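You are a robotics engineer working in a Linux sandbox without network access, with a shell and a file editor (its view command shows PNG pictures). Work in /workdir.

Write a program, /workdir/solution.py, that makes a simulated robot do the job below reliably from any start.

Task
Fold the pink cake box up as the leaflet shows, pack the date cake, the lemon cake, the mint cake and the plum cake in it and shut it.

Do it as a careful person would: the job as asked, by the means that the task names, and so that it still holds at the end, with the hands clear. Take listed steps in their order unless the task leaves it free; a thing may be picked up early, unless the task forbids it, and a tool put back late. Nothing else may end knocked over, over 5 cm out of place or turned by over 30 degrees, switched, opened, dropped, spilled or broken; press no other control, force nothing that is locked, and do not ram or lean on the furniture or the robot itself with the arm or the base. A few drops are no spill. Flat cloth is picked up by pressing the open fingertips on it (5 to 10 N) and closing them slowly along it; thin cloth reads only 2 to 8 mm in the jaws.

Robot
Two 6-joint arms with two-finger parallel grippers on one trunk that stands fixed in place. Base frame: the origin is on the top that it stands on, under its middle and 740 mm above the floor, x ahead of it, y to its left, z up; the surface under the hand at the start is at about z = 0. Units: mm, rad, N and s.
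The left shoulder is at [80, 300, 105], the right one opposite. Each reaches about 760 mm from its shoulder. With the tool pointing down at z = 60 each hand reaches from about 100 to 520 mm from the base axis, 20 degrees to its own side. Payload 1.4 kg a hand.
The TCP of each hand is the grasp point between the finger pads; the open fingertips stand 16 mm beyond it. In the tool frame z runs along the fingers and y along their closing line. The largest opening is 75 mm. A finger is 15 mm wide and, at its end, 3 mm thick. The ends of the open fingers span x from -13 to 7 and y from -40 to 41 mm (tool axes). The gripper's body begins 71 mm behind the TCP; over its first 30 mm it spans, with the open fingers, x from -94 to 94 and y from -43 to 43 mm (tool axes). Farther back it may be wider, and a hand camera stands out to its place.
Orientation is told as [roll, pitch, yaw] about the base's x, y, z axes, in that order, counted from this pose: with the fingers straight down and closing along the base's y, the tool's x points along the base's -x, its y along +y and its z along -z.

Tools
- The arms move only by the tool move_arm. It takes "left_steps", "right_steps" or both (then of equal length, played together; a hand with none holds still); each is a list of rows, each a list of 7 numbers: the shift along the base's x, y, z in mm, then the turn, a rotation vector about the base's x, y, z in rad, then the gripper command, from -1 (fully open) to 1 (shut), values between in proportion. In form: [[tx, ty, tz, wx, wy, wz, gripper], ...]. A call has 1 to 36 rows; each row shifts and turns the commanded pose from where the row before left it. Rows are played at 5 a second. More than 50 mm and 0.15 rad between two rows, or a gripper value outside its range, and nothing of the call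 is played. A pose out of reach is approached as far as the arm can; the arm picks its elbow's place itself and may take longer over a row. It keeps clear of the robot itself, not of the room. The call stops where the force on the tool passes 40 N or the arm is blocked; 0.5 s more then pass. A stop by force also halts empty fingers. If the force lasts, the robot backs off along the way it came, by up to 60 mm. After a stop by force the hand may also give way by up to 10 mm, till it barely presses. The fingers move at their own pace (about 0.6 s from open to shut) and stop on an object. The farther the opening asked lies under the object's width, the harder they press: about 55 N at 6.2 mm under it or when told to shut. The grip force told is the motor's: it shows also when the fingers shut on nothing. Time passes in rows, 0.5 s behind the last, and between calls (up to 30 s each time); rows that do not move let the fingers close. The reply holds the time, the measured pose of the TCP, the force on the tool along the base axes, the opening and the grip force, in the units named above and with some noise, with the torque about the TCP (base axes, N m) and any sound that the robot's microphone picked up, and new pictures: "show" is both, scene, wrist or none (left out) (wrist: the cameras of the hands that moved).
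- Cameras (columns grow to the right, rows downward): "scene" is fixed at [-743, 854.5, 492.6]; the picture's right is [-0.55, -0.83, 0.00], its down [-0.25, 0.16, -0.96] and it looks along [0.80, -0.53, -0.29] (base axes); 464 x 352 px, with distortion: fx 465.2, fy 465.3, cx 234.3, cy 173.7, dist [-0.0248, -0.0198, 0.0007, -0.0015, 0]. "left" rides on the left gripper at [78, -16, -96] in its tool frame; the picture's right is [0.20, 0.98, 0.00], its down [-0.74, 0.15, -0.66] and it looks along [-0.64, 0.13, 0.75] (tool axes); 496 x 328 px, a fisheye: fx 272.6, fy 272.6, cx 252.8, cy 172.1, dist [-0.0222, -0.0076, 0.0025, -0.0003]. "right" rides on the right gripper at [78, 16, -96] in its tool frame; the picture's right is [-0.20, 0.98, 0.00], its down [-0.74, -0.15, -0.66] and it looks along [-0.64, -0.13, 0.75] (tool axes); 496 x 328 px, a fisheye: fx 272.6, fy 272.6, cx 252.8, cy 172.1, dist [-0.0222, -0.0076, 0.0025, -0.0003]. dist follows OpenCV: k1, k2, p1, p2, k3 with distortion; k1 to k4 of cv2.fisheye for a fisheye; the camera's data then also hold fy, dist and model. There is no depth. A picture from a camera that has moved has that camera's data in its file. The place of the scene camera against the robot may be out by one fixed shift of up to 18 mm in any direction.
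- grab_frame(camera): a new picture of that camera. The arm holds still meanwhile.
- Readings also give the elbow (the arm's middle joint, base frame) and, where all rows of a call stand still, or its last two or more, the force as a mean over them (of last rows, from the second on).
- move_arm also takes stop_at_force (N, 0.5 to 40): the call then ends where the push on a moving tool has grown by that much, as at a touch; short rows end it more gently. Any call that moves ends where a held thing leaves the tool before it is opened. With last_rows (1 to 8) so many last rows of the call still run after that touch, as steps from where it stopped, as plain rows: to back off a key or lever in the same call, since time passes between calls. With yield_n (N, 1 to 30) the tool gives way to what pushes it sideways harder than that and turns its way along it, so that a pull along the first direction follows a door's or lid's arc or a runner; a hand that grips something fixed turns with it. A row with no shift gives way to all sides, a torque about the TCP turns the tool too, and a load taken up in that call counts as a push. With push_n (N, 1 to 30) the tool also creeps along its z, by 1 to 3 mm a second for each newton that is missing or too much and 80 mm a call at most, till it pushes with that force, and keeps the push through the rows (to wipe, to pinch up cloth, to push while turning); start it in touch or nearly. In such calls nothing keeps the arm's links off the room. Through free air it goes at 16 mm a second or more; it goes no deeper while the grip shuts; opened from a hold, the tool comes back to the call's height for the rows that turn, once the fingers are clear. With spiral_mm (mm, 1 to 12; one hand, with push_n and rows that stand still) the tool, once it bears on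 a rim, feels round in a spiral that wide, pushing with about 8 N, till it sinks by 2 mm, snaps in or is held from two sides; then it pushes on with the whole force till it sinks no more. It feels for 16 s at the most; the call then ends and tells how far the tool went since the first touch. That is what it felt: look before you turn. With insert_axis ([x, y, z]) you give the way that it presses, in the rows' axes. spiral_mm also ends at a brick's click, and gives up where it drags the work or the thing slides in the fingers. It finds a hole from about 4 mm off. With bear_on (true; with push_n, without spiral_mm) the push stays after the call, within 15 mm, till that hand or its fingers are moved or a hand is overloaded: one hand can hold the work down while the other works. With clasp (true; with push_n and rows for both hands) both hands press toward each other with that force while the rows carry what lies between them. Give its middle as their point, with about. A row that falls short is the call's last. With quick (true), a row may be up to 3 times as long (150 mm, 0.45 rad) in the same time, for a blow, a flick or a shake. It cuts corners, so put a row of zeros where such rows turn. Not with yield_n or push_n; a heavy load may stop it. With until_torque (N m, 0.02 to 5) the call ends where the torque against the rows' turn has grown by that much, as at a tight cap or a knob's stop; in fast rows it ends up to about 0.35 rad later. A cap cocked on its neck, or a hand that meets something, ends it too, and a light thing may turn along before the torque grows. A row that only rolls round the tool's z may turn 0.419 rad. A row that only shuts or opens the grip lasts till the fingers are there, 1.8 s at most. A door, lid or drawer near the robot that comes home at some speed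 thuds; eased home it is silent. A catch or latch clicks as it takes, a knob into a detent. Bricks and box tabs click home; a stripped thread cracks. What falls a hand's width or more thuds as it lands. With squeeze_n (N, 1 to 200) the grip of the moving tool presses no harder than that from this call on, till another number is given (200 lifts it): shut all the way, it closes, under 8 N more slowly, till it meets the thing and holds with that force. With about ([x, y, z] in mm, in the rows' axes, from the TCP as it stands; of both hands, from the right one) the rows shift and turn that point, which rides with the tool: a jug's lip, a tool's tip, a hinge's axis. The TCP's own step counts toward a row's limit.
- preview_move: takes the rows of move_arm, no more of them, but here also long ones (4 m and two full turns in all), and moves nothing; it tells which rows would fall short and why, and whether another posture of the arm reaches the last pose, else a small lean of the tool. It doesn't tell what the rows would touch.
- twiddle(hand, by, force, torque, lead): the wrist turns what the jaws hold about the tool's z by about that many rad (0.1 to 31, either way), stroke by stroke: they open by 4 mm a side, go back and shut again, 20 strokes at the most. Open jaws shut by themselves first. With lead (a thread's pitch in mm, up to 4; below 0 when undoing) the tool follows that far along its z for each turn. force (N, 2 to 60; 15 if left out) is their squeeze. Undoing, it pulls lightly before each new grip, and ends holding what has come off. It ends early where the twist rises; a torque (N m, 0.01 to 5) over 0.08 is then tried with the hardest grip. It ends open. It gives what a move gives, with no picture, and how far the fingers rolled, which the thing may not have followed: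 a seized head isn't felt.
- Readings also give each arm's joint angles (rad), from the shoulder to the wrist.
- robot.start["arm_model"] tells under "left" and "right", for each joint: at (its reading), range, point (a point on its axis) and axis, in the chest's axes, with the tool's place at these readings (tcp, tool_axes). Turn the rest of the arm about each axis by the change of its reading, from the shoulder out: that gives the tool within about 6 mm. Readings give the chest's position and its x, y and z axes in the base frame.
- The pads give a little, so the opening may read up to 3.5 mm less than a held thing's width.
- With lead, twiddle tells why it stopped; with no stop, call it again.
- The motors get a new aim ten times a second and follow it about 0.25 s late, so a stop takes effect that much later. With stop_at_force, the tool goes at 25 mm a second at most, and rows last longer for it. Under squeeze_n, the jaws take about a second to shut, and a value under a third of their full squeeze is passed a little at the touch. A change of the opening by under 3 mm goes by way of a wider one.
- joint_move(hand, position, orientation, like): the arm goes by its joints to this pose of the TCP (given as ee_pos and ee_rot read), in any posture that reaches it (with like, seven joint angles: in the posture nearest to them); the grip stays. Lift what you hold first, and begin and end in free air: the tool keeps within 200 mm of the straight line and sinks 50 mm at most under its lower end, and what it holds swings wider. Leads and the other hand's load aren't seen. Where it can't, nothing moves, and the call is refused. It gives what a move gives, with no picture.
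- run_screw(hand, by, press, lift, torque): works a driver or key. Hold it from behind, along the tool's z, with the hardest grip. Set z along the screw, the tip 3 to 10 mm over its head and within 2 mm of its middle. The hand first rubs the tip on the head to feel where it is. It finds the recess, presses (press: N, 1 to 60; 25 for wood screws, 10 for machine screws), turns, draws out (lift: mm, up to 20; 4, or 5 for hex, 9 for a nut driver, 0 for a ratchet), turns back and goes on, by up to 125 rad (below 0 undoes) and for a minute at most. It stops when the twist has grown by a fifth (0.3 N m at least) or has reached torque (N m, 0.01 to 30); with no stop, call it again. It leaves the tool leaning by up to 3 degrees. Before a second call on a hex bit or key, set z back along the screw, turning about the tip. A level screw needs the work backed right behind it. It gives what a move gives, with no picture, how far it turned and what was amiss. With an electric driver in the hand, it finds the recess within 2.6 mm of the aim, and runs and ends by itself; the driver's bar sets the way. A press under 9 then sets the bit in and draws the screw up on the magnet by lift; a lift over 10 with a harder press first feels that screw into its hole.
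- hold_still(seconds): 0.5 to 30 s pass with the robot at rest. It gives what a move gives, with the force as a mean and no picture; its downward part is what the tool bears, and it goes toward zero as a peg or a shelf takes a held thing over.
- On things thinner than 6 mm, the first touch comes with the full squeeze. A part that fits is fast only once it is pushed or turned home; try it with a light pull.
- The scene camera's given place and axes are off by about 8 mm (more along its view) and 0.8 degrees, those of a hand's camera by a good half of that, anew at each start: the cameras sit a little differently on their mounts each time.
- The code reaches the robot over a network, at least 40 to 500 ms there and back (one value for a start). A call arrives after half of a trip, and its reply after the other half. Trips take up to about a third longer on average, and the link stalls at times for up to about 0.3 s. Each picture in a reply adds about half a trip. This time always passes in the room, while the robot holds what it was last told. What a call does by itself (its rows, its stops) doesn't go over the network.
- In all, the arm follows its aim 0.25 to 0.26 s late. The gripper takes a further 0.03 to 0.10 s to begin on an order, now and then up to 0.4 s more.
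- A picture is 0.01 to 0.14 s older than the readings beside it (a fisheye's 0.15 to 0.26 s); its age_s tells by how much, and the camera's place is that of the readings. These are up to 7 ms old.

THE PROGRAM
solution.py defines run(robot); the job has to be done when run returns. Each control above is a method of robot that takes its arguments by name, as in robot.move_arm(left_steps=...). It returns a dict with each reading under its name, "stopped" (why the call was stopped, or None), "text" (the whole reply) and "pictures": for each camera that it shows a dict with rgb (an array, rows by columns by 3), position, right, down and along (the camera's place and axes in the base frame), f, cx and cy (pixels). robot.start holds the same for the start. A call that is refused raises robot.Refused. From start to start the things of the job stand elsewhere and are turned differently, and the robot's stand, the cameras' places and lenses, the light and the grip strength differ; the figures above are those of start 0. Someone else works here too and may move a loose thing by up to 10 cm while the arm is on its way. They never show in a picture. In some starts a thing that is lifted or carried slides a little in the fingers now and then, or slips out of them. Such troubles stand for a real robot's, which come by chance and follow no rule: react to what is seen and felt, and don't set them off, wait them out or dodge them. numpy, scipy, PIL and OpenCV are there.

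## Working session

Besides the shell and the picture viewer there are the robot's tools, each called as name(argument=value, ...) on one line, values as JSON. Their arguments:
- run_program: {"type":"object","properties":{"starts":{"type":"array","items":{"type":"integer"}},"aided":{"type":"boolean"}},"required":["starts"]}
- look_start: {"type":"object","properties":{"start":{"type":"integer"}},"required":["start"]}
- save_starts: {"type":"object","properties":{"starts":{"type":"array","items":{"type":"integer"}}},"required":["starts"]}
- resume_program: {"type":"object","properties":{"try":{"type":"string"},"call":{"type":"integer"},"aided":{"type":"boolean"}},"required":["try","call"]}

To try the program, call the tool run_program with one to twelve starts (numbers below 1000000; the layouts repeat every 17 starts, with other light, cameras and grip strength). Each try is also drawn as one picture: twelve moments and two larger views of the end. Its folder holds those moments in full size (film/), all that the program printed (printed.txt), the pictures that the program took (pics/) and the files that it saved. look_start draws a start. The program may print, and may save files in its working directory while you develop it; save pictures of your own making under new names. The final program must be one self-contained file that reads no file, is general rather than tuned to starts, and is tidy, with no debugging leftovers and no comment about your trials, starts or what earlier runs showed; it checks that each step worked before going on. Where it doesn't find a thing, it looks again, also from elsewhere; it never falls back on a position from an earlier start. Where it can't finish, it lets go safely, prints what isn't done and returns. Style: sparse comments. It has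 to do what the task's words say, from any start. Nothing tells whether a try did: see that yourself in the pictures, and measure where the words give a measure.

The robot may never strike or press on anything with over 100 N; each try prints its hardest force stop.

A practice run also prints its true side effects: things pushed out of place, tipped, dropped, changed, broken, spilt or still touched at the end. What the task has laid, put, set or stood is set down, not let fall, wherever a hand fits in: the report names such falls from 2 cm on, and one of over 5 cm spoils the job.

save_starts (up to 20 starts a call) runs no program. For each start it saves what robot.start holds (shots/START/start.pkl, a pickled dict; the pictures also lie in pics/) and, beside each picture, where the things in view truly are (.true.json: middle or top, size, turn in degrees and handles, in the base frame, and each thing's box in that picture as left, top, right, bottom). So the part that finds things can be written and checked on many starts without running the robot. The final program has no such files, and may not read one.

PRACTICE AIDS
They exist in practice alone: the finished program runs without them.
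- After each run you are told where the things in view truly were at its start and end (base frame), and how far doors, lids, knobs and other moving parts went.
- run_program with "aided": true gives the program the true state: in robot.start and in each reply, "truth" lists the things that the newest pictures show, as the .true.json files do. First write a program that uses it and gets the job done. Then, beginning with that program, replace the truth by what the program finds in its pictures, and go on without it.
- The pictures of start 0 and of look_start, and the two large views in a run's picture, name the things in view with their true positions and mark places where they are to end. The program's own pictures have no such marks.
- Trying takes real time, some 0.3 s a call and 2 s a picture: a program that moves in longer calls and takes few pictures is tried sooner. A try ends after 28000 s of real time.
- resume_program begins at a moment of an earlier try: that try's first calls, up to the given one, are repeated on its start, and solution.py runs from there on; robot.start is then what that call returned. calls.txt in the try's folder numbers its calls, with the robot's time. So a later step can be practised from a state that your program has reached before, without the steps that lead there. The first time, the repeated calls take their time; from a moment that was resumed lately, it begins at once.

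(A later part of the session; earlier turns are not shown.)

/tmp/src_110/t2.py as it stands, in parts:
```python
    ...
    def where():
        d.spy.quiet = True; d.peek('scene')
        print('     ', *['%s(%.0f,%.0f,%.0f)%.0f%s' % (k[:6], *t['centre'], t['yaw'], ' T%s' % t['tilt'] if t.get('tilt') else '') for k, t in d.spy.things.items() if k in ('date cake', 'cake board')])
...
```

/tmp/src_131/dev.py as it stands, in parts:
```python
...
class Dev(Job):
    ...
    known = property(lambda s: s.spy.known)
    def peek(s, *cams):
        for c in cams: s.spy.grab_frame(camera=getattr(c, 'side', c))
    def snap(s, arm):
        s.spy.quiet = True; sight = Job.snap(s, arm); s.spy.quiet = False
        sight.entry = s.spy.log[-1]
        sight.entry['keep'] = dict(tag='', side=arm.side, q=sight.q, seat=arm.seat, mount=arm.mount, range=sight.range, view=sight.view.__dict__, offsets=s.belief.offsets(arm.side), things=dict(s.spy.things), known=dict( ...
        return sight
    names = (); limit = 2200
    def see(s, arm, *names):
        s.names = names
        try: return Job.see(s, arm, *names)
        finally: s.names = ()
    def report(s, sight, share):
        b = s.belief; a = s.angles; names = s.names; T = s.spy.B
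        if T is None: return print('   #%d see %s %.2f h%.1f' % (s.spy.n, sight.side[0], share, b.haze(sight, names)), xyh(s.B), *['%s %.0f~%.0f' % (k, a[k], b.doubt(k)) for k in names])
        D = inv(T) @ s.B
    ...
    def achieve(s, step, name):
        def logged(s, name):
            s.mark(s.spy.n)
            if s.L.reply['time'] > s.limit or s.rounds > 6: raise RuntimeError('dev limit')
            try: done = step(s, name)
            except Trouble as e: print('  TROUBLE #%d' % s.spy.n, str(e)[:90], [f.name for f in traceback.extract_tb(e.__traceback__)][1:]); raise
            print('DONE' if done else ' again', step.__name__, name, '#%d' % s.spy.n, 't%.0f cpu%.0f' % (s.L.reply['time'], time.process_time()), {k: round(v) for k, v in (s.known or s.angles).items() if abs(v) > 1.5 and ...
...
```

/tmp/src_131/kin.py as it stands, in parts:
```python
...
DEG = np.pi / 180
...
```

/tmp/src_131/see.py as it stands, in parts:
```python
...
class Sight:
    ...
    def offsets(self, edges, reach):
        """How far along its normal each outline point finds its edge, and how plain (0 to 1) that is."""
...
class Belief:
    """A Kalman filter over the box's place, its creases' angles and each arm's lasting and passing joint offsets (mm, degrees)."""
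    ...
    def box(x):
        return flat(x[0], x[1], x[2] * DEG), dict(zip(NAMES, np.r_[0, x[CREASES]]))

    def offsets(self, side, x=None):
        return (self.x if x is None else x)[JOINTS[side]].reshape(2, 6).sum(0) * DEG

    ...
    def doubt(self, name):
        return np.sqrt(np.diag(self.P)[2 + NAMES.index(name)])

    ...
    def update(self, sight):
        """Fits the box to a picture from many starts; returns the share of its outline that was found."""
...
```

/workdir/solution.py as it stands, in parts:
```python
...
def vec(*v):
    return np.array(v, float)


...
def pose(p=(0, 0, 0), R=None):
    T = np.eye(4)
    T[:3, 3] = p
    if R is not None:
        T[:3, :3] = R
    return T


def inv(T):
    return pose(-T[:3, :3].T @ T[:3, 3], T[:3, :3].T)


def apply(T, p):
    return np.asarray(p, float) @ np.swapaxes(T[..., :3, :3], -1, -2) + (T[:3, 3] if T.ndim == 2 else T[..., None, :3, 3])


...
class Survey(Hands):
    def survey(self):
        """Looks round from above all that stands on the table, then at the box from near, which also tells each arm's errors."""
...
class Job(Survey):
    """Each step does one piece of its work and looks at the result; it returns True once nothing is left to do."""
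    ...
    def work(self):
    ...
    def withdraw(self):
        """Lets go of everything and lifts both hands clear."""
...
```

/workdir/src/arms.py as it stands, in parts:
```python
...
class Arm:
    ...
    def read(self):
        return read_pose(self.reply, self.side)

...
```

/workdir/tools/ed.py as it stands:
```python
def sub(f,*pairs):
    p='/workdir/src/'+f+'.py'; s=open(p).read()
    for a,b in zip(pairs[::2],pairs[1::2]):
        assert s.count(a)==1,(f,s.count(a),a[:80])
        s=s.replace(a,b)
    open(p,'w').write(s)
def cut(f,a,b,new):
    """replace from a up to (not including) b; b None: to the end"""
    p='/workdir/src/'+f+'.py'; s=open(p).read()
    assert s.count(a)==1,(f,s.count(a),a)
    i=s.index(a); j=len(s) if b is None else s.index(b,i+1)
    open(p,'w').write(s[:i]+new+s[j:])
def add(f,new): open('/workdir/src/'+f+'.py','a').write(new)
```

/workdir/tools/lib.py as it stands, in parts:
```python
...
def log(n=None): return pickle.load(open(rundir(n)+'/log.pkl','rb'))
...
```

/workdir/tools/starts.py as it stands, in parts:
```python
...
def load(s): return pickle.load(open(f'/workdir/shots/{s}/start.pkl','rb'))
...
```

View /workdir/view/a.png

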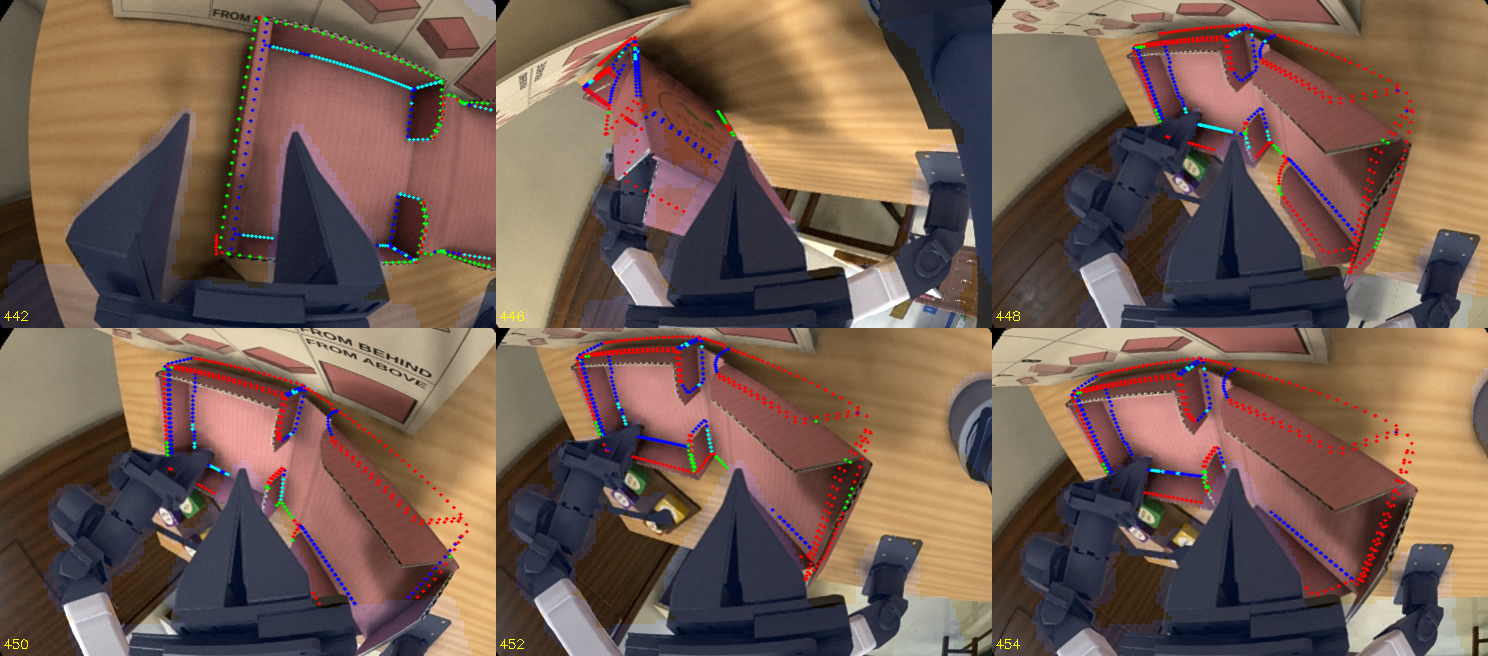

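```bash
cd /workdir; R=131 S=170 N=900 W=170 tools/p.sh | sed -n '/DONE fold_flap tuck/,/DONE fold_back/p' | grep -v "#45[0246] see"; python3 - <<'E'
exec(open('/workdir/tools/lib.py').read())
for e in log((131,170)):
    if e['n'] in (442,448,454) and 'keep' in e:
        b=Belief(); b.__dict__.update(pickle.loads(e['keep']['post'])); a=b.box(b.x)[1]
        print(e['n'],{k:(round(v),round(a[k]),round(b.doubt(k))) for k,v in e['keep']['known'].items() if k in('back','lid','wing+','wing-','tuck')},e['keep']['things']['pink cake box'].get('tilt'),b.offsets('right')/DEG)
E
cat src/see.py
```

```text
DONE fold_flap tuck #429 t1173 cpu199 {'bear+': 96, 'bear-': 95, 'wing-': 92, 'wing+': 89, 'tuck': 74}
   #433 see l 0.75 h0.2 (413,13,-16) d(-1,-0,-0.5)
  slide (412,13,-17) -> (411,2,-11)
   #435 see l 0.88 h0.2 (415,-1,-11) d(-2,-2,-0.4)
  plan fold_back 2s (413,-3,-11) left z[-0.  -0.6 -0.8] x[-0.  -0.8  0.6] 87 8 
   #437 see l 0.72 h0.2 (415,-1,-11) d(2,-1,-0.2)
   #442 see l 0.71 h0.5 (407,-6,-10) d(4,-1,-0.6) back -0(+34~2)?
 again fold_back back #442 t1218 cpu202 
  plan fold_back 9s (411,-7,-11) right 20 (40, 38) 50 -3 hold [30. 50.]
   #446 see r 0.18 h1.9 (406,-4,-11) d(5,-2,0.4)
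   #448 see r 0.44 h3.1 (406,-4,-11) d(5,-2,0.4)
  TROUBLE #457 the box is not seen plainly ['fold_back', 'begin', 'arrive', 'see', 'see']
   #462 see l 0.85 h1.9 (408,0,-10) d(-0,0,0.2) back 34(-0~2) lid -1(-1~7)
   #464 see l 0.83 h0.2 (408,0,-10) d(-2,-1,-0.0) back 34(+1~1) lid -1(-1~1)
  plan fold_back 10s (405,-1,-10) right 40 (40, 38) 50 -4 hold [30. 25.]
   #469 see r 0.57 h1.8 (408,0,-10) d(-2,-1,-0.0)
   #471 see r 0.74 h0.2 (408,0,-10) d(-0,-0,-0.7)
   #476 see r 0.82 h0.5 (408,0,-10) d(-4,3,0.4) back 34(+15~2)?
 again fold_back back #476 t1341 cpu256 
DONE fold_back back #476 t1341 cpu256 {'bear+': 95, 'bear-': 94, 'back': 34, 'wing-': 92, 'lid': 9, 'wing+': 89, 'tuck': 73}
442 {'back': (0, 34, 2), 'wing-': (92, 96, 2), 'lid': (-1, 0, 3), 'wing+': (89, 91, 2), 'tuck': (73, 75, 3)} 0 [-0.29  0.33 -0.38 -1.41  0.34 -0.5 ]
448 {'back': (0, 34, 2), 'wing-': (92, 96, 2), 'lid': (-1, 0, 3), 'wing+': (89, 91, 2), 'tuck': (73, 75, 3)} 6 [-0.18  0.31 -0.42 -1.44  0.28 -0.52]
454 {'back': (35, 34, 11), 'wing-': (92, 96, 11), 'lid': (-1, 0, 12), 'wing+': (89, 91, 11), 'tuck': (73, 75, 12)} 6 [-0.18  0.31 -0.42 -1.44  0.28 -0.52]


NAMES = list(PANELS)
CARRIES = np.eye(len(NAMES), dtype=bool)
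for _k, _name in enumerate(NAMES[1:], 1):
    CARRIES[:, _k] |= CARRIES[:, NAMES.index(PANELS[_name][0])]
BORDERS = np.array([np.resize(ConvexHull(outline).equations, (8, 3)) for *_, outline in PANELS.values()])
HINGE_POINTS = np.array([(*point, CARD / 2, 1) for _, point, _, _ in PANELS.values()])
HINGE_AXES = np.array([(out[1], -out[0], 0, 0) for _, _, out, _ in PANELS.values()], float)


def outline_samples(step=7):
    """Points along the panels' outlines: panel, place, outward direction and the panel that joins there (-1 at a cut edge)."""
    rows = []
    for k, (*_, outline) in enumerate(PANELS.values()):
        hull = ConvexHull(outline)
        for (a, b), normal in zip(hull.points[hull.simplices], hull.equations[:, :2]):
            n = int(norm(b - a) / step) + 1
            for p in a + (np.arange(n)[:, None] + 0.5) / n * (b - a):
                gaps = (BORDERS @ vec(*p + 0.5 * normal, 1)).max(-1)
                tab = 4 * (p[0] > 185 and 29 < abs(p[1]) < 61)
                rows.append((k, (p[0] + tab, p[1], 0), (*normal, 0), gaps.argmin() if gaps.min() < 0 else -1))
    return [np.array(column) for column in zip(*rows)]


OWNER, SPOT, OUTWARD, JOINED = outline_samples()


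def crossings(frames, eye, points, margin):
    """For each panel, how far (mm) behind each point the line of sight passes through it; nan if it does not."""
    R, origin = frames[:, :3, :3], frames[:, None, :3, 3]
    c, d = (eye - origin) @ R, (points - eye) @ R
    t = (CARD / 2 - c[..., 2]) / (d[..., 2] + 1e-9)
    slant = np.minimum(np.abs((d[..., :2] / (d[..., 2:] + 1e-9)) @ BORDERS[..., :2].transpose(0, 2, 1)), 12)
    gap = (c + t[..., None] * d)[..., :2] @ BORDERS[..., :2].transpose(0, 2, 1) + BORDERS[:, None, :, 2] - margin * slant
    return np.where((gap.max(-1) < margin) & (t > 0), (t - 1) * norm(points - eye), np.nan)


class Edges:
    """The outline points that a camera at pose C can see."""

    def __init__(self, sight, C, B, angles):
        self.frames = B @ np.array(list(panel_frames(angles).values())[1:])
        R, origin, eye, cut = self.frames[OWNER, :3, :3], self.frames[OWNER, :3, 3], C[:3, 3], JOINED < 0
        up, out = R[:, :, 2], dot(R, OUTWARD[:, None])
        inner = (dot(eye - origin, up) > CARD / 2)[:, None]
        p = dot(R, SPOT[:, None]) + origin + inner * CARD * (up - ~cut[:, None] * out / 2)
        across = (1 - 2 * inner) * CARD * up
        uv, ahead, beyond, under = sight.view.project(np.array([p, p + np.cross(up, out), p + out, p + across]), C)
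        normal, bare = (ahead - uv)[:, ::-1] * (1, -1), cut & (dot(eye - p, out) > 0) & (p[:, 2] > 7)
        normal *= (np.sign(dot(normal, np.where(bare[:, None], under, beyond) - uv)) / (norm(normal) + 1e-9))[:, None]
        broad, strip = dot(normal, beyond - uv) > 0.12, bare & (dot(normal, under - uv) > 1.8)
        fold = dot(up, self.frames[JOINED, :3, 2]) < 0.8
        keep = np.flatnonzero(sight.shows(uv, norm(p - eye)) & (broad | strip) & (cut | fold))
        other = np.arange(len(NAMES))[:, None] != OWNER
        keep = keep[~((crossings(self.frames, eye, (p - 2.5 * out * ~strip[:, None])[keep], 1.2) < -0.5) & other[:, keep]).any(0)]
        past = p + np.where(strip[:, None], 1.7 * across, 3.5 * out)
        backed = ((crossings(self.frames, eye, past[keep], 0.8) > -9) & other[:, keep]).any(0)
        near, far = backed | broad[keep], keep[backed & strip[keep]]
        self.sure = np.r_[(~backed | strip[keep])[near], strip[far]]
        near = keep[near]
        self.owner, self.weight = OWNER[np.r_[near, far]], np.minimum(norm(ahead - uv), 1)[np.r_[near, far]]
        self.p, self.uv, self.normal = np.r_[p[near], (p + across)[far]], np.r_[uv[near], under[far]], np.r_[normal[near], -normal[far]]


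# A finger's outline in the tool's frame, y counted from its pad: the edges that the camera sees, then its root and rail
FINGER = np.array([(5.8, 0, 16), (6.6, 2.6, 16), (6.6, 7.4, -11.3), (6.8, 22.2, -47), (-59.7, 2.9, -45), (-4, -0.7, 16), (7, 24, -59), (-70, 24, -60), (-70, 2, -60)])
RAIL = np.array([(-27, y, -63) for y in range(-90, 91, 30)] + [(-27, y, -110) for y in range(90, -91, -30)], float)


def finger_outlines(opening):
    return [(FINGER + Y * opening / 2) * (1, f, 1) for f in (1, -1)]


def camera_seat(views, mount):
    """Where a hand's camera truly sits, told by its open fingers."""
    grey = cv2.GaussianBlur(np.mean([view.rgb.mean(-1) for view in views], 0).astype(np.float32), (0, 0), 0.8)
    lines = [(F[k], F[k + 1], f, n) for F, f in zip(finger_outlines(WIDE), (1, -1)) for k, n in ((0, 3), (1, 9), (2, 8), (4, 8))]
    p = np.vstack([np.linspace(a, b, n + 2)[1:-1] for a, b, _, n in lines])
    along = np.vstack([np.tile(f * unit(b - a), (n, 1)) for a, b, f, n in lines])
    normal = (views[0].project(p + along, mount) - views[0].project(p, mount))[:, ::-1] * (1, -1)

    def contrast(x, width):
        uv = views[0].project(p + x[:, None, :3] + np.cross(x[:, None, 3:], p), mount)
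        outer, inner = (sample(grey, uv + s * (1.5 + 5 * width) * normal / norm(normal)[:, None]) for s in (1, -1))
        return np.tanh((outer - inner) / grey.mean() * 1.5).mean(-1) - 15 * dot(x[:, 3:], x[:, 3:])

    x = climb(contrast, np.zeros(6), (5, 4, 7, 0.006, 0.006, 0.006), 10, 2000, 30)[0]
    return inv(pose(x[:3], rot(x[3:]))) @ mount


class Sight:
    """A hand camera's picture made ready for finding things: its pinkness, and how far it sees past the robot."""

    def __init__(self, view, side, q, seat, opening, balls):
        self.view, self.side, self.q, self.seat = view, side, q, seat
        self.rgb = cv2.GaussianBlur(view.rgb.astype(np.float32), (0, 0), 1.0)
        self.pink = np.log(self.rgb + 6) @ np.float32([1, -1.6, 0.6])
        rays = view.rays(np.stack(np.meshgrid(np.arange(2, view.w + 2, 4), np.arange(2, view.h + 2, 4)), -1))
        ahead = rays @ balls[:, :3].T
        hit = (ahead > 0) & (dot(balls[:, :3], balls[:, :3]) - ahead ** 2 < (balls[:, 3] + 3) ** 2)
        self.range = np.where(hit, ahead - balls[:, 3], 1e4).min(-1).astype(np.float32)
        for points in *finger_outlines(opening), RAIL:
            hull = cv2.convexHull(np.round(view.project(points, seat) / 4 - 0.5).astype(np.int32))
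            cv2.polylines(cv2.fillConvexPoly(self.range, hull, 0), [hull], True, 0, 2)
        self.blush = rays[2::4, 2::4][(cv2.blur(self.pink, (7, 7))[10::16, 10::16] > 0.15) & (self.range[2::4, 2::4] > 0)]

    def shows(self, uv, distance):
        u, v = np.moveaxis(np.clip(uv, 0, (self.view.w - 1, self.view.h - 1)).astype(int) // 4, -1, 0)
        return self.view.inside(uv, 4) & (self.range[v, u] > distance)

    def offsets(self, edges, reach):
        """How far along its normal each outline point finds its edge, and how plain (0 to 1) that is."""
        steps = np.arange(-reach - 3, reach + 4.0)
        line = edges.uv[:, None] + steps[:, None] * edges.normal[:, None]
        aside = edges.normal[:, None, ::-1] * (1.5, -1.5)
        level = sum(sample(self.pink, line + s * aside) for s in (-1, 0, 1)) / 3
        drop = (level[:, :-4] + level[:, 1:-3] - level[:, 3:-1] - level[:, 4:]) / 2
        drop = np.where(edges.sure[:, None], drop, np.abs(drop))
        peak = (drop[:, 1:-1] >= np.maximum(drop[:, :-2], drop[:, 2:])) & self.shows(line[:, 3:-3], 1)
        plain = peak * np.clip((drop[:, 1:-1] - 0.04) / 0.08, 0, 1)
        i, k = np.arange(len(line)), ((plain + peak * drop[:, 1:-1]) / (1 + (steps[3:-3] / reach) ** 2)).argmax(1)
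        a, b, c = drop[i, k], drop[i, k + 1], drop[i, k + 2]
        return steps[k + 3] + np.clip(0.5 * (c - a) / np.maximum(2 * b - a - c, 1e-4), -1, 1), plain[i, k]


CREASES = slice(3, 2 + len(NAMES))
JOINTS = {side: slice(CREASES.stop + 12 * i, CREASES.stop + 12 * (i + 1)) for i, side in enumerate(SIGN)}
FOUND = 0.62
JOINT_OFFSET, JOINT_PLAY = vec(0.6, 1.1, 1.1, 2.5, 1.6, 2.0), vec(0.2, 0.12, 0.15, 0.25, 0.25, 0.3)


class Belief:
    """A Kalman filter over the box's place, its creases' angles and each arm's lasting and passing joint offsets (mm, degrees)."""

    def __init__(self, starts):
        self.x, self.starts = np.zeros(JOINTS['right'].stop), starts
        self.levers = {side: (jacobian(side, q)[:, :3].T * DEG, sag(side, q) / DEG) for side, q in starts.items()}
        self.P = np.diag(np.r_[40, 40, 10, np.full(len(NAMES) - 1, 0.3), np.tile(np.r_[JOINT_OFFSET, JOINT_PLAY], 2)] ** 2)
        self.postures, self.fixed, self.suspects = dict.fromkeys(SIGN, np.zeros(6)), set(NAMES), []

    @staticmethod
    def box(x):
        return flat(x[0], x[1], x[2] * DEG), dict(zip(NAMES, np.r_[0, x[CREASES]]))

    def offsets(self, side, x=None):
        return (self.x if x is None else x)[JOINTS[side]].reshape(2, 6).sum(0) * DEG

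    def camera(self, sight):
        return forward(sight.side, sight.q + self.offsets(sight.side))[0] @ sight.seat

    def feet(self, x):
        """The readings are true in the start posture, so an arm's errors there show as a shift of its foot."""
        return {side: RECKONED[side] - lever @ (x[JOINTS[side]][:6] + bend) for side, (lever, bend) in self.levers.items()}

    def doubt(self, name):
        return np.sqrt(np.diag(self.P)[2 + NAMES.index(name)])

    def expect(self, name, angle, doubt):
        (self.fixed.add if doubt < 1 else self.fixed.discard)(name)
        k = 2 + NAMES.index(name)
        self.P[k] = self.P[:, k] = 0
        self.x[k], self.P[k, k] = angle, doubt ** 2

    def stir(self, shift, B=None, creases=0.0):
        self.P[:3, :3] += np.diag(vec(shift, shift, shift / 3) ** 2)
        self.P[CREASES, CREASES] += np.diag([(creases * (name not in self.fixed)) ** 2 for name in NAMES[1:]])
        if B is not None:
            self.x[:3] = B[0, 3], B[1, 3], heading(B) / DEG

    def suspect(self, B=None, **angles):
        """Notes another state that the next pictures are to be tried against."""
        B, angles = self.box(self.x)[0] if B is None else B, dict(self.box(self.x)[1], **angles)
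        self.suspects.append([B[0, 3], B[1, 3], self.x[2] + wrap(heading(B) - self.x[2] * DEG) / DEG, *(angles[name] for name in NAMES[1:])])

    def moved(self, side, q):
        play = np.arange(len(self.x))[JOINTS[side]][6:]
        fade = np.ones(len(self.x))
        fade[play] = 0.7 * np.exp(-norm(q - self.postures[side]))
        self.x, self.P, self.postures[side] = self.x * fade, self.P * fade * fade[:, None], q
        self.P[play, play] += (1 - fade[play] ** 2) * JOINT_PLAY ** 2

    def slopes(self, sight, x):
        """The edges in view, and how they move across the picture with each part of the state."""
        T, points, axes = forward(sight.side, sight.q + self.offsets(sight.side, x), self.feet(x))
        edges = Edges(sight, T @ sight.seat, *self.box(x))
        slope = dot(sight.view.project(edges.p + 0.1 * np.eye(3)[:, None], T @ sight.seat) - edges.uv, edges.normal).T / 0.1
        points = np.vstack([dot(edges.frames, HINGE_POINTS[:, None])[:, :3], points])
        axes = np.vstack([Z, dot(edges.frames, HINGE_AXES[:, None])[1:, :3], -axes])
        swing = (np.cross(edges.p, slope) @ axes.T + slope @ np.cross(points, axes).T) * DEG
        J = np.zeros((len(slope), len(x)))
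        J[:, :CREASES.stop] = np.hstack([slope[:, :2], swing[:, :-6] * CARRIES.T[edges.owner]])
        J[:, JOINTS[sight.side]] = np.hstack([swing[:, -6:] + slope @ self.levers[sight.side][0], swing[:, -6:]])
        return edges, J

    def haze(self, sight, names, P=None):
        """The doubt about the hand's place over the box and about the named creases; under 1 is good enough."""
        P = self.P if P is None else P
        tip, J = apply(forward(sight.side, sight.q)[0], TIP), np.zeros((3, len(self.x)))
        J[:, :3] = -np.column_stack([X, Y, np.cross(Z, tip - self.x[:3]) * DEG])
        lever = jacobian(sight.side, sight.q, tip)[:, :3].T * DEG
        J[:, JOINTS[sight.side]] = np.hstack([lever - self.levers[sight.side][0], lever])
        return np.sqrt(max([np.trace(J @ P @ J.T) / 16] + [np.diag(P)[2 + NAMES.index(name)] / 16 for name in names]))

    def promise(self, sight, names):
        edges, J = self.slopes(sight, self.x)
        return self.haze(sight, names, np.linalg.inv(np.linalg.inv(self.P) + J.T @ (J * 0.2 * (edges.weight * edges.sure)[:, None])))

    def refine(self, sight, x, firmness, reaches):
        """Gauss-Newton from x: the state, its information, its score and the share of the sure outline that was found."""
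        for reach in reaches:
            edges, J = self.slopes(sight, x)
            if len(J) < 4 or x[CREASES].max() > 140:
                return x, firmness, -999.0, 0.0
            miss, plain = sight.offsets(edges, reach)
            step = np.zeros(len(x))
            for scale in reach, reach / 2, reach / 3:
                w = plain * edges.weight * np.where(edges.sure, 0.5, 0.12) / (1 + ((miss - J @ step) / max(scale, 1.5)) ** 2) ** 2
                H = J.T @ (J * w[:, None]) + firmness
                step = np.linalg.solve(H, J.T @ (w * miss) - firmness @ (x - self.x))
            x = x + step
        found = plain * np.exp(-0.5 * (miss / 1.5) ** 2)
        score = np.where(edges.sure, 1.7 * found - 0.7, 0.6 * found - 0.15) @ edges.weight - (x - self.x) @ firmness @ (x - self.x) / 3
        C = forward(sight.side, sight.q + self.offsets(sight.side, x), self.feet(x))[0] @ sight.seat
        score -= 0.8 * np.isnan(crossings(edges.frames, C[:3, 3], apply(C, sight.blush), 1)).all(0).sum()
        return x, H, score, (found * edges.sure) @ edges.weight / (edges.sure @ edges.weight + 4)

    def update(self, sight):
        """Fits the box to a picture from many starts; returns the share of its outline that was found."""
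        self.moved(sight.side, sight.q)
        firmness, doubt, rng = np.linalg.inv(self.P), np.sqrt(np.diag(self.P)), np.random.default_rng(0)
        fits = [self.refine(sight, np.r_[x, self.x[len(x):]], firmness, (20, 10, 5, 3)) for x in [self.x, *self.suspects]]
        for _ in range(1 + (doubt[CREASES].max() > 5)):
            starts = np.tile(max(fits, key=lambda fit: fit[2])[0], (int(min(4 + doubt[0] ** 2 / 12, 150)), 1))
            starts[:, :3] = self.x[:3] + rng.normal(size=(len(starts), 3)) * (doubt[:3] + (3, 3, 1))
            fits += [self.refine(sight, x, firmness, (30, 20, 10, 5, 3)) for x in starts]
            for k in np.flatnonzero(doubt[CREASES] > 5) + CREASES.start:
                best = max(fits, key=lambda fit: fit[2])[0]
                for angle in np.arange(max(self.x[k] - 3 * doubt[k], min(self.x[k] - 10, 0)), min(self.x[k] + 3 * doubt[k], 130), 9):
                    fits.append(self.refine(sight, np.r_[best[:k], angle, best[k + 1:]], firmness, (10, 5, 3)))
        scores = np.array([fit[2] for fit in fits])
        x, H, _, share = self.refine(sight, fits[scores.argmax()][0], firmness, (3, 3))
        if share >= FOUND:
            rivals = np.average([(fit[0] - x) ** 2 for fit in fits], 0, np.exp((scores - scores.max()) / 1.2))
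            self.x, self.P = x, np.linalg.inv(H) + np.diag(rivals * (np.arange(len(x)) < CREASES.stop))
            FOOT.update(self.feet(x))
        return share
```

```bash
cd /workdir; sed -n 1,88p src/kin.py; sed -n 168,200p src/kin.py; cat src/box.py; cat tools/b.sh; cat src/t1.py
```

```text
import re
import time
from contextlib import suppress
from copy import copy
from functools import reduce
from itertools import product

import numpy as np
import cv2
from scipy import ndimage
from scipy.optimize import least_squares
from scipy.spatial import ConvexHull
from scipy.spatial.distance import cdist
from scipy.spatial.transform import Rotation

DEG = np.pi / 180
X, Y, Z = np.eye(3)
DOWN = np.diag([-1.0, 1.0, -1.0])
SIGN = {'left': 1, 'right': -1}
OTHER = {'left': 'right', 'right': 'left'}


def vec(*v):
    return np.array(v, float)


def unit(v):
    v = np.asarray(v, float)
    return v / np.linalg.norm(v)


def wrap(a):
    return (a + np.pi) % (2 * np.pi) - np.pi


def rot(v):
    return cv2.Rodrigues(np.asarray(v, float))[0]


def rotvec(R):
    return Rotation.from_matrix(R).as_rotvec()


def pose(p=(0, 0, 0), R=None):
    T = np.eye(4)
    T[:3, 3] = p
    if R is not None:
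        T[:3, :3] = R
    return T


def inv(T):
    return pose(-T[:3, :3].T @ T[:3, 3], T[:3, :3].T)


def apply(T, p):
    return np.asarray(p, float) @ np.swapaxes(T[..., :3, :3], -1, -2) + (T[:3, 3] if T.ndim == 2 else T[..., None, :3, 3])


def turn_about(point, v):
    R = rot(v)
    return pose(point - R @ point, R)


def frame(z, y):
    z = unit(z)
    y = unit(y - z * np.dot(y, z))
    return np.column_stack([np.cross(y, z), y, z])


def blend(A, B, s):
    R = rot(s * rotvec(B[:3, :3] @ A[:3, :3].T)) @ A[:3, :3]
    return pose(A[:3, 3] + s * (B[:3, 3] - A[:3, 3]), R)


def flat(x, y, yaw):
    T = np.tile(np.eye(4), np.shape(yaw) + (1, 1))
    T[..., 0, 0] = T[..., 1, 1] = np.cos(yaw)
    T[..., 0, 1], T[..., 1, 0], T[..., 0, 3], T[..., 1, 3] = -np.sin(yaw), np.sin(yaw), x, y
    return T


def heading(T):
    return np.arctan2(T[..., 1, 0], T[..., 0, 0])


def dot(a, b):
    return np.einsum('...i,...i', a, b)

def climb(score, start, spread, rounds=9, tries=400, keep=12):
    """Random search that narrows round by round; score takes rows of values and the width of the search (1 at first)."""
    rng, pool = np.random.default_rng(0), np.atleast_2d(start)
    for width in 0.62 ** np.arange(rounds):
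        pool = np.vstack([pool, rng.choice(pool, tries) + rng.normal(size=(tries, pool.shape[1])) * spread * width])
        scores = score(pool, width)
        pool = pool[np.argsort(-scores)[:keep]]
    return pool[0], scores.max()


CARD = 3.0


def both_ways(half):
    return half + [(x, -y) for x, y in half[::-1]]


def blank_panels():
    """name: (parent, point on its crease, direction away from the parent, outline), all in the flat blank."""
    panels = {
        'base': (None, (0, 0), (1, 0), both_ways([(-86.5, 81.5), (86.5, 81.5)])),
        'front': ('base', (86.5, 0), (1, 0), both_ways([(86.5, 82.8), (134, 82.8)])),
        'top': ('front', (134, 0), (1, 0), both_ways([(134, 79.5), (141.5, 79.5)])),
        'inner': ('top', (141.5, 0), (1, 0), both_ways([(141.5, 79.5), (185.5, 77)])),
        'back': ('base', (-86.5, 0), (-1, 0), both_ways([(-135, 81.5), (-86.5, 81.5)])),
        'lid': ('back', (-135, 0), (-1, 0), both_ways([(-297, 77.5), (-135, 77.5)])),
        'tuck': ('lid', (-297, 0), (-1, 0), both_ways([(-337, 60), (-297, 71)])),
    }
    for s, mark in (1, '+'), (-1, '-'):
        for name, parent, point, out, outline in (
                ('side', 'base', (0, 81.5), (0, 1), [(-83, 81.5), (-83, 129.5), (83, 129.5), (83, 81.5)]),
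                ('fear', 'side' + mark, (83, 106), (1, 0), [(83, 83.5), (83, 128), (125, 128), (141, 118), (141, 83.5)]),
                ('bear', 'side' + mark, (-83, 106), (-1, 0), [(-138, 83.5), (-138, 118), (-122, 128), (-83, 128), (-83, 83.5)]),
                ('wing', 'lid', (-216, 77.5), (0, 1), [(-289, 77.5), (-274, 116), (-184, 116), (-165, 107), (-150, 96), (-142, 85), (-140.5, 77.5)])):
            panels[name + mark] = (parent, (point[0], s * point[1]), (out[0], s * out[1]), [(x, s * y) for x, y in outline][::s])
    return panels


PANELS = blank_panels()


def panel_frames(angles):
    """Where each panel's points of the flat blank lie in the box's frame; angles in degrees."""
    frames = {None: np.eye(4)}
    for name, (parent, point, out, _) in PANELS.items():
        frames[name] = frames[parent] @ turn_about(vec(*point, CARD / 2), angles.get(name, 0) * DEG * vec(out[1], -out[0], 0))
    return frames


def crease(name, along=0.0):
    """Frame on the table under a crease of the flat blank, y away from the parent panel."""
    _, point, out, _ = PANELS[name]
    R = frame(Z, vec(*out, 0))
    return pose(vec(*point, 0) + along * R[:, 0], R)


def rim_points(angles, step=45):
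    frames, points = panel_frames(angles), []
    for name, (*_, outline) in PANELS.items():
        corners = np.array([(x, y, CARD / 2) for x, y in outline])
        for a, b in zip(corners, np.roll(corners, 1, 0)):
            points += list(apply(frames[name], np.linspace(a, b, int(norm(b - a) / step) + 1, endpoint=False)))
    return np.unique(np.round(np.array(points) / 4), axis=0) * 4


def raised_panels(angles):
    return [name for name, F in panel_frames(angles).items() if F[2, 2] < 0.99 or F[2, 3] > 5]


def carried(name):
    """A panel and all that hang on it."""
    return [name] + [panel for child in PANELS if PANELS[child][0] == name for panel in carried(child)]
#!/bin/bash
cd /workdir; cat $(for f in $(cat src/LIB) dev "$@"; do echo src/$f.py; done) > solution.py; python3 -m py_compile solution.py

def main(d):
    d.survey()
    print('survey', xyh(d.room.leaflet), xyh(d.room.board), [(t['centre'][:2], t['yaw']) for k, t in d.spy.things.items() if k in ('cake box leaflet', 'cake board')])
    d.work()
    print('END all done')
```

```bash
cd /workdir; cat src/find.py; sed -n 100,200p src/cakes.py; python3 -c "
import json,glob
print({(json.load(open(f)).get('model'),f.split('_')[-1]) for f in glob.glob('shots/*/pics/*.json') if 'true' not in f})"
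```

```text
# Colours as log(red / green) + j log(green / blue)
WHITE, FLAVOURS = 0.06 + 0.2j, {'date': 0.47 + 0.57j, 'lemon': 0.18 + 1.15j, 'mint': -0.45 + 0.5j, 'plum': 0.46 - 0.38j}


def likeness(sight, name):
    """For each pixel, how much (0 to 1) it looks like the named thing."""
    light = np.log(sight.rgb + 6)
    if name == 'board':
        level = (np.percentile(light[..., 0], 80) - 0.3 - light[..., 0]) / 0.6
    elif name in FLAVOURS:
        colour = (light[..., :2] - light[..., 1:]) @ (1, 1j)
        ratio = (colour - WHITE) / (FLAVOURS[name] - WHITE)
        # Only its redness sets the date cake off from wood
        strength = np.clip(7 * colour.real - 1.75, 0, 4) if name == 'date' else np.clip(1.5 * np.abs(ratio) - 0.3, 0, 1)
        return (strength * np.clip(2.2 - np.abs(np.angle(ratio)) / 0.3, 0, 1)).astype(np.float32)
    else:
        level = sight.pink / 0.3
    return np.clip(level, 0, 1).astype(np.float32)


def ring(n):
    return flat(0, 0, np.arange(n) * 2 * np.pi / n)[:, :3, 0]


def square(half, alongs):
    return np.array([(half * n + along * np.cross(Z, n), n) for n in ring(4) for along in alongs])


def leaflet_marks():
    face = frame(np.cross(X, (0, LEAFLET[1] + RIDGE, LEAFLET[2])), Z)
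    marks = [((x, y, 0) + n * (30, 20, 0), n) for x in range(-160, 161, 80) for y in (66, 197) for n in ring(6) if (x, y) != (160, 66)]
    return np.vstack([marks, square(37, (-20, 20)) + [(160, 66, 0), (0, 0, 0)]]) @ face.T - [LEAFLET * Y, 0 * Y]


def cake_marks(radius=4):
    """The label's rim, then the rounded edges, which count only where they are seen side-on."""
    marks, core = [(21 * n + CAKE * Z, -n) for n in ring(16)], CAKE - radius
    for n, a in product(ring(4), (0, 30, 60)):
        side, c, s = np.cross(Z, n), np.cos(a * DEG), np.sin(a * DEG)
        edges = [(core[0] * n + along * side + z * Z, normal) for along in (-15, 0, 15) for z, normal in ((core[2], c * Z + s * n), (radius, c * n - s * Z))]
        marks += [(p + radius * normal, normal) for p, normal in edges + [(core[0] * (n + side) + z * Z, c * n + s * side) for z in (7, 15)]]
    return np.array(marks), np.arange(len(marks)) >= 16


def box_marks(angles):
    F = np.array(list(panel_frames(angles).values())[1:])
    R = F[OWNER, :3, :3]
    plain = (JOINED < 0) | (dot(R[:, :, 2], F[JOINED, :3, 2]) < 0.8)
    return np.stack([dot(R, SPOT[:, None]) + F[OWNER, :3, 3], dot(R, OUTWARD[:, None])], 1)[plain][::4]


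def pattern(name, angles):
    """Points on a thing's outlines with their outward directions, which of them lie on rounded edges, and how far (mm) to either side to compare."""
    if name in FLAVOURS:
        return *cake_marks(), (1.8, 7)
    if name == 'board':
        return square(85, range(-60, 61, 30)) + [5 * Z, 0 * Z], False, (4, 14)
    return (leaflet_marks(), False, (9, 20)) if name == 'leaflet' else (box_marks(angles), False, (5, 40))


def standing(x):
    """Poses from rows of x, y, z, heading."""
    T = flat(x[..., 0], x[..., 1], x[..., 3])
    T[..., 2, 3] = x[..., 2]
    return T


def seeds(middle, reach, step, turns):
    span = np.arange(-reach, reach + 1, step)
    return np.array([(x, y, 0, turn * DEG) for x in span for y in span if np.hypot(x, y) <= reach for turn in turns]) + (*middle, 0)


def locate(name, sights, belief, places, spread):
    """Searches pictures for a thing round the given places; returns its pose and how much of its outline (0 to 1) each one shows."""
    marks, rounded, reaches = pattern(name, belief.box(belief.x)[1])
    shots = [(sight, belief.camera(sight), likeness(sight, name)) for sight in sights]

    def shares(x, width):
        T = standing(x)
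        p, normals = apply(T, marks[:, 0]), marks[:, 1] @ np.swapaxes(T[:, :3, :3], 1, 2)
        for sight, C, image in shots:
            rays, share = p - C[:3, 3], np.zeros(len(x))
            near = sight.view.inside(sight.view.project(p.mean(1), C), -60)
            if near.any():
                distance = norm(rays[near])
                weight = np.clip(1 - rounded * np.abs(dot(rays[near], normals[near])) / distance * 2, 0, 1)
                inner, outer = (sight.view.project(p[near] + s * np.interp(width, (0, 1), reaches) * normals[near], C) for s in (-1, 1))
                seen = sight.shows(inner, distance) & sight.shows(outer, distance)
                share[near] = dot(seen * weight, np.clip(sample(image, inner) - sample(image, outer), -1, 1) - 0.1) / weight.sum(-1)
            yield share

    scores = np.concatenate([sum(shares(part, 1)) for part in np.array_split(places, len(places) // 3000 + 1)])
    x = climb(lambda x, width: sum(shares(x, width)), places[np.argsort(-scores)[:40]], spread, 7, 600, 30)[0]
    return standing(x), np.ravel(list(shares(x[None], 0.2)))
    task.sides = side,
    for C in room.cakes.values():
        q, reach = inverse(side, np.array([pointing(side, apply(C, 10 * Z), tilt) for tilt in range(10, 75, 4)]))
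        task.keep_free += list(np.c_[spheres(side, q[np.argmax(reach > 0.08)], WIDE), RADII + 15][FINGERS:])
    return task


POINTINGS = np.array([flat(0, 0, bearing * DEG) @ pose(R=rot(-tilt * DEG * Y) @ rot(roll * DEG * Z) @ DOWN) @ pose(-TIP)
                      for bearing, tilt, roll in product(range(0, 360, 12), (25, 35, 44, 51, 56, 60), (90, -90))])
FINGER_EDGES = np.array(list(product((0, 0.8), (0.2, -0.2), [1]))) @ np.swapaxes(POINTINGS[:, :3, :3], 1, 2)
# least and most overhang of the fingers, their weight on the edge (N), the board's radius of gyration, slants of the force
PUSH, HOOK = (-np.inf, 0.5, 2.1, 100, [0]), (1.4, 2.7, 3.8, 138, [0, 17, -17, 33, -33])


def board_track(point, force, gyration):
    lever = np.cross(point, force)[2]
    pivot = np.cross(Z, force) * gyration ** 2 / lever
    return np.array([turn_about(pivot, np.sign(lever) * length / norm(point - pivot) * Z) for length in range(0, 91, 15)])


def board_strokes(room, side):
    """Ways in which the shut fingers push the board by an edge, or hook over an edge and draw it; their style is its pose afterwards."""
    def from_things(p):
        return np.minimum(from_panels(apply(inv(B), p), angles, PANELS), from_cakes(p, loose))

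    B, angles = room.belief.box(room.belief.x)
    riders, loose = ([C for C in room.cakes.values() if (C[2, 3] > 5) == rides] for rides in (True, False))
    out = unit((room.board[:3, 3] - FOOT[side]) * (1, 1, 0))
    aside, rim = np.cross(Z, out), square(BOARD[0], (-66, -44, -22, 1, 22, 44, 66)) + (3 * Z, 0 * Z)
    for (least, most, weight, gyration, slants), (point, normal) in product((PUSH, HOOK), rim):
        overhang = (FINGER_EDGES @ normal / np.maximum(-FINGER_EDGES[..., 2], 0.01)).max(-1)
        holds = pose(point + 8 * normal) @ POINTINGS[(least < overhang) & (overhang < most)]
        landings = room.board @ pose(9 * normal) @ holds
        P = hand_spheres(room.board @ holds, 0, SIGN[side])
        gaps = np.minimum(from_cakes(P, riders), room.from_board(P) + 50 * (np.arange(P.shape[1]) < FINGERS)) + 5 - RADII[:-10]
        start = np.minimum(gaps.min(-1), 200 * inverse(side, landings)[1])
        holds, landings, start = holds[start > 1], landings[start > 1], start[start > 1]
        for slant in slants * bool(len(holds)):
            push = -rot(slant * DEG * Z) @ normal
            boards = room.board @ board_track(point, push, gyration)
            T, forces = boards @ holds[:, None], boards[:, :3, :3] @ ((2.5 + 0.7 * weight) * push - weight * Z)
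            margin, P = ease(room, side, T[:, :, None], 0, forces[:, None], True)
            margin[margin > 0] = np.minimum(margin[margin > 0], (from_things(P[margin > 0, 0, 0]) - RADII).min(-1))
            margin = np.minimum.accumulate(np.minimum(margin, start[:, None]), -1)
            edge = apply(boards, np.vstack([rim[:, 0], BOARD * CORNERS]))
            around = np.min([from_things(edge) - 15, from_leaflet(edge, room.leaflet) - 30, -30 - room.beyond(edge, room.table)], -1).T
            for last in np.nonzero((margin.max(0) > 1) & np.logical_and.accumulate((around > np.minimum(around[0] - 8, 0)).all(-1)))[0][1:]:
                k, drift = margin[:, last].argmax(), weight * (3 * out + aside * (aside @ forces[last]))
                yield stroke_way(side, landings[k], T[k, :last + 1], forces).offered(pose(drift) @ boards[last], 3 - min(margin[k, last], 15) / 5)


def stroke_way(side, landing, poses, forces):
    def up(T, height):
        return apply(T, TIP) + height * (Z - 0.27 * unit((T[:3, 3] - FOOT[side]) * (1, 1, 0)))

    way = Way(landing[:3, :3]).to(up(landing, 45)).to(up(landing, 15)).to(up(landing, 0), -1.5 * Z, speed=4)
    for T, force in zip(poses, [forces[0] * (0.4, 0.4, 1), *forces[1:]]):
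        way.to(up(T, 0), force, R=T[:3, :3], speed=6)
    return way.to(force=-Z).to(up(poses[-1], 45), speed=15)


def remoteness(side, cakes):
    """How far cakes lie beyond an easy grasp; one that is turned against the arm counts as farther."""
    out = cakes[..., :3, 3] - FOOT[side]
    return np.maximum(norm(out[..., :2]) + 6 * wrap(4 * (heading(cakes) - np.arctan2(out[..., 1], out[..., 0]))) ** 2 - 668, 0)


def misplacement(board, home, bias=0.0):
    """How far the board lies from its place; the bias makes light of its lying too near to the arm, which is easily undone."""
    shift, out = (board - home)[:2, 3], unit((home[:3, 3] - FOOT[nearer_side(home[:3, 3])])[:2])
    return np.hypot(norm(shift + bias * abs(shift @ out) * out), (1.6 + bias) * wrap(heading(board) - heading(home)) / DEG)


def plan_push(room, side, cost):
    """The stroke that, by itself or with one more, brings the board to where it costs least."""
    def price(way):
        return way.cost + cost(way.style)

    def outlook(way):
        later = copy(room)
        later.move_board(way.style)
        return min(price(way), 8 + 0.15 * price(way) + 0.85 * min(map(price, board_strokes(later, side)), default=np.inf))

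    ways, out = list(board_strokes(room, side)), room.board[:3, 3] - FOOT[side]
    if not ways:
        raise Trouble('the cake board cannot be moved')
    return min({*sorted(ways, key=price)[:6], *sorted(ways, key=lambda way: way.style[:3, 3] @ out)[:18:2]}, key=outlook)
{('fisheye', 'right.json'), ('radial', 'scene.json'), ('fisheye', 'left.json')}
```

```bash
cd /workdir; cat > src/cam.py <<'E'


class View:
    """One picture of a hand's fisheye camera, with the camera's place as read."""

    def __init__(self, pic):
        self.rgb = np.asarray(pic['rgb'])
        self.h, self.w = self.rgb.shape[:2]
        self.f, self.c, self.k = vec(pic['f'], pic['fy']), vec(pic['cx'], pic['cy']), vec(*pic['dist'])
        u, _, vt = np.linalg.svd(np.column_stack([pic['right'], pic['down'], pic['along']]))
        self.T = pose(pic['position'], u @ vt)

    def gain(self, angle):
        k, a2 = self.k, angle * angle
        return 1 + a2 * (k[0] + a2 * (k[1] + a2 * (k[2] + a2 * k[3])))

    def pixels(self, p):
        """Pixels of points given in the camera's frame; far outside the picture where unseen."""
        x, y, z = np.moveaxis(p, -1, 0)
        r = np.hypot(x, y) + 1e-9
        angle = np.arctan2(r, z)
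        s = angle * self.gain(angle) / r
        return np.where((angle < 1.5)[..., None], np.stack([x * s, y * s], -1) * self.f + self.c, -1e4)

    def project(self, p, T):
        return self.pixels(apply(inv(T), p))

    def rays(self, uv):
        u, v = np.moveaxis((uv - self.c) / self.f, -1, 0)
        angle = r = np.hypot(u, v) + 1e-9
        for _ in range(5):
            angle = r / self.gain(angle)
        return np.stack([u / r * np.sin(angle), v / r * np.sin(angle), np.cos(angle)], -1)

    def inside(self, uv, rim):
        return (uv[..., 0] > rim) & (uv[..., 0] < self.w - 1 - rim) & (uv[..., 1] > rim) & (uv[..., 1] < self.h - 1 - rim)


def sample(image, uv):
    grid = np.asarray(uv, np.float32)
    out = cv2.remap(image, grid.reshape(len(grid), -1, 2), None, cv2.INTER_LINEAR)
    return out.reshape(grid.shape[:-1] + image.shape[2:])
E
cat > src/main.py <<'E'


def run(robot):
    job = Job(robot)
    try:
        job.survey()
        job.work()
    except (Trouble, robot.Refused) as trouble:
        if job.room:
            job.withdraw()
        print(f"Not done: {', '.join(dict.fromkeys(what for what, _, _ in job.steps))} ({trouble}).")
E
cat > /tmp/ed3.py <<'E'
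exec(open('/workdir/tools/ed.py').read())
sub('kin','''import re
''','''"""Folds a cake box from its flat blank, packs four cakes in it and shuts the lid.

Lengths are in mm and forces in N. The box's frame lies in the middle of its base, with x toward the front wall.
"""
import re
''','''import numpy as np
import cv2
from scipy import ndimage
from scipy.optimize import least_squares
''','''import cv2
import numpy as np
''')
E
python3 /tmp/ed3.py; cat > tools/f.sh <<'E'
#!/bin/bash
cd /workdir; cat $(for f in $(cat src/LIB) main; do echo src/$f.py; done) > solution.py; python3 -m py_compile solution.py
E
chmod +x tools/f.sh; tools/f.sh; python3 -m pyflakes solution.py; cat > tools/unused.py <<'E'
import ast,re,collections,builtins
s=open('/workdir/solution.py').read(); t=ast.parse(s)
loads=collections.Counter([n.id for n in ast.walk(t) if isinstance(n,ast.Name) and isinstance(n.ctx,ast.Load)]+[n.attr for n in ast.walk(t) if isinstance(n,ast.Attribute) and isinstance(n.ctx,ast.Load)])
defs={n.name for n in ast.walk(t) if isinstance(n,(ast.FunctionDef,ast.ClassDef))}|{n.id for n in ast.walk(t) if isinstance(n,ast.Name) and isinstance(n.ctx,ast.Store)}|{n.attr for n in ast.walk(t) if isinstance(n,ast.Attribute) and isinstance(n.ctx,ast.Store)}|{(a.asname or a.name) for n in ast.walk(t) if isinstance(n,(ast.Import,ast.ImportFrom)) for a in n.names}
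print('unused',sorted(d for d in defs if not loads[d]))
args={a.arg for a in ast.walk(t) if isinstance(a,ast.arg)}|{h.name for h in ast.walk(t) if isinstance(h,ast.ExceptHandler)}
print('undefined',{n.id for n in ast.walk(t) if isinstance(n,ast.Name)}-defs-args-set(dir(builtins)))
for f in ast.walk(t):
    if isinstance(f,ast.FunctionDef):
        L={n.id for n in ast.walk(f) if isinstance(n,ast.Name) and isinstance(n.ctx,ast.Load)}
        u=({n.id for n in ast.walk(f) if isinstance(n,ast.Name) and isinstance(n.ctx,ast.Store)}|{a.arg for a in f.args.args})-L-{'_','self'}
        if u: print(f.name,u)
print(len(s.split('\n')),'lines, longest',max(map(len,s.split('\n'))),'over 150:',sum(len(l)>150 for l in s.split('\n')))
E
python3 tools/unused.py; grep -n "project(" solution.py | grep -v ", \(C\|seat\|mount\|camera\|T @ sight.seat\))" ; grep -n "\.inside(" solution.py | cut -c1-150
```

```text
unused ['_', '__getitem__', 'run']
undefined set()
fold_back {'name'}
shut {'name'}
2566 lines, longest 179 over 150: 15
203:    def project(self, p, T):
772:        return self.view.inside(uv, 4) & (self.range[v, u] > distance)
994:            near = sight.view.inside(sight.view.project(p.mean(1), C), -60)
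python3.13: No module named pyflakes
```

```bash
cd /workdir; sed -i 's/or s.rounds > 6: raise/or s.rounds > 9: raise/; s/limit = 2200/limit = 2600/' src/dev.py; tools/b.sh t1; wc -l src/*.py | tail -20
```

```text
   237 src/arms.py
    64 src/box.py
   186 src/cakes.py
    42 src/cam.py
   134 src/dev.py
    96 src/find.py
   218 src/hands.py
   489 src/job.py
   178 src/kin.py
    11 src/main.py
   226 src/plan.py
    61 src/prim.py
   141 src/room.py
   247 src/see.py
   102 src/survey.py
     6 src/t1.py
     8 src/t2.py
    14 src/t3.py
   328 src/ways.py
  2788 total
```

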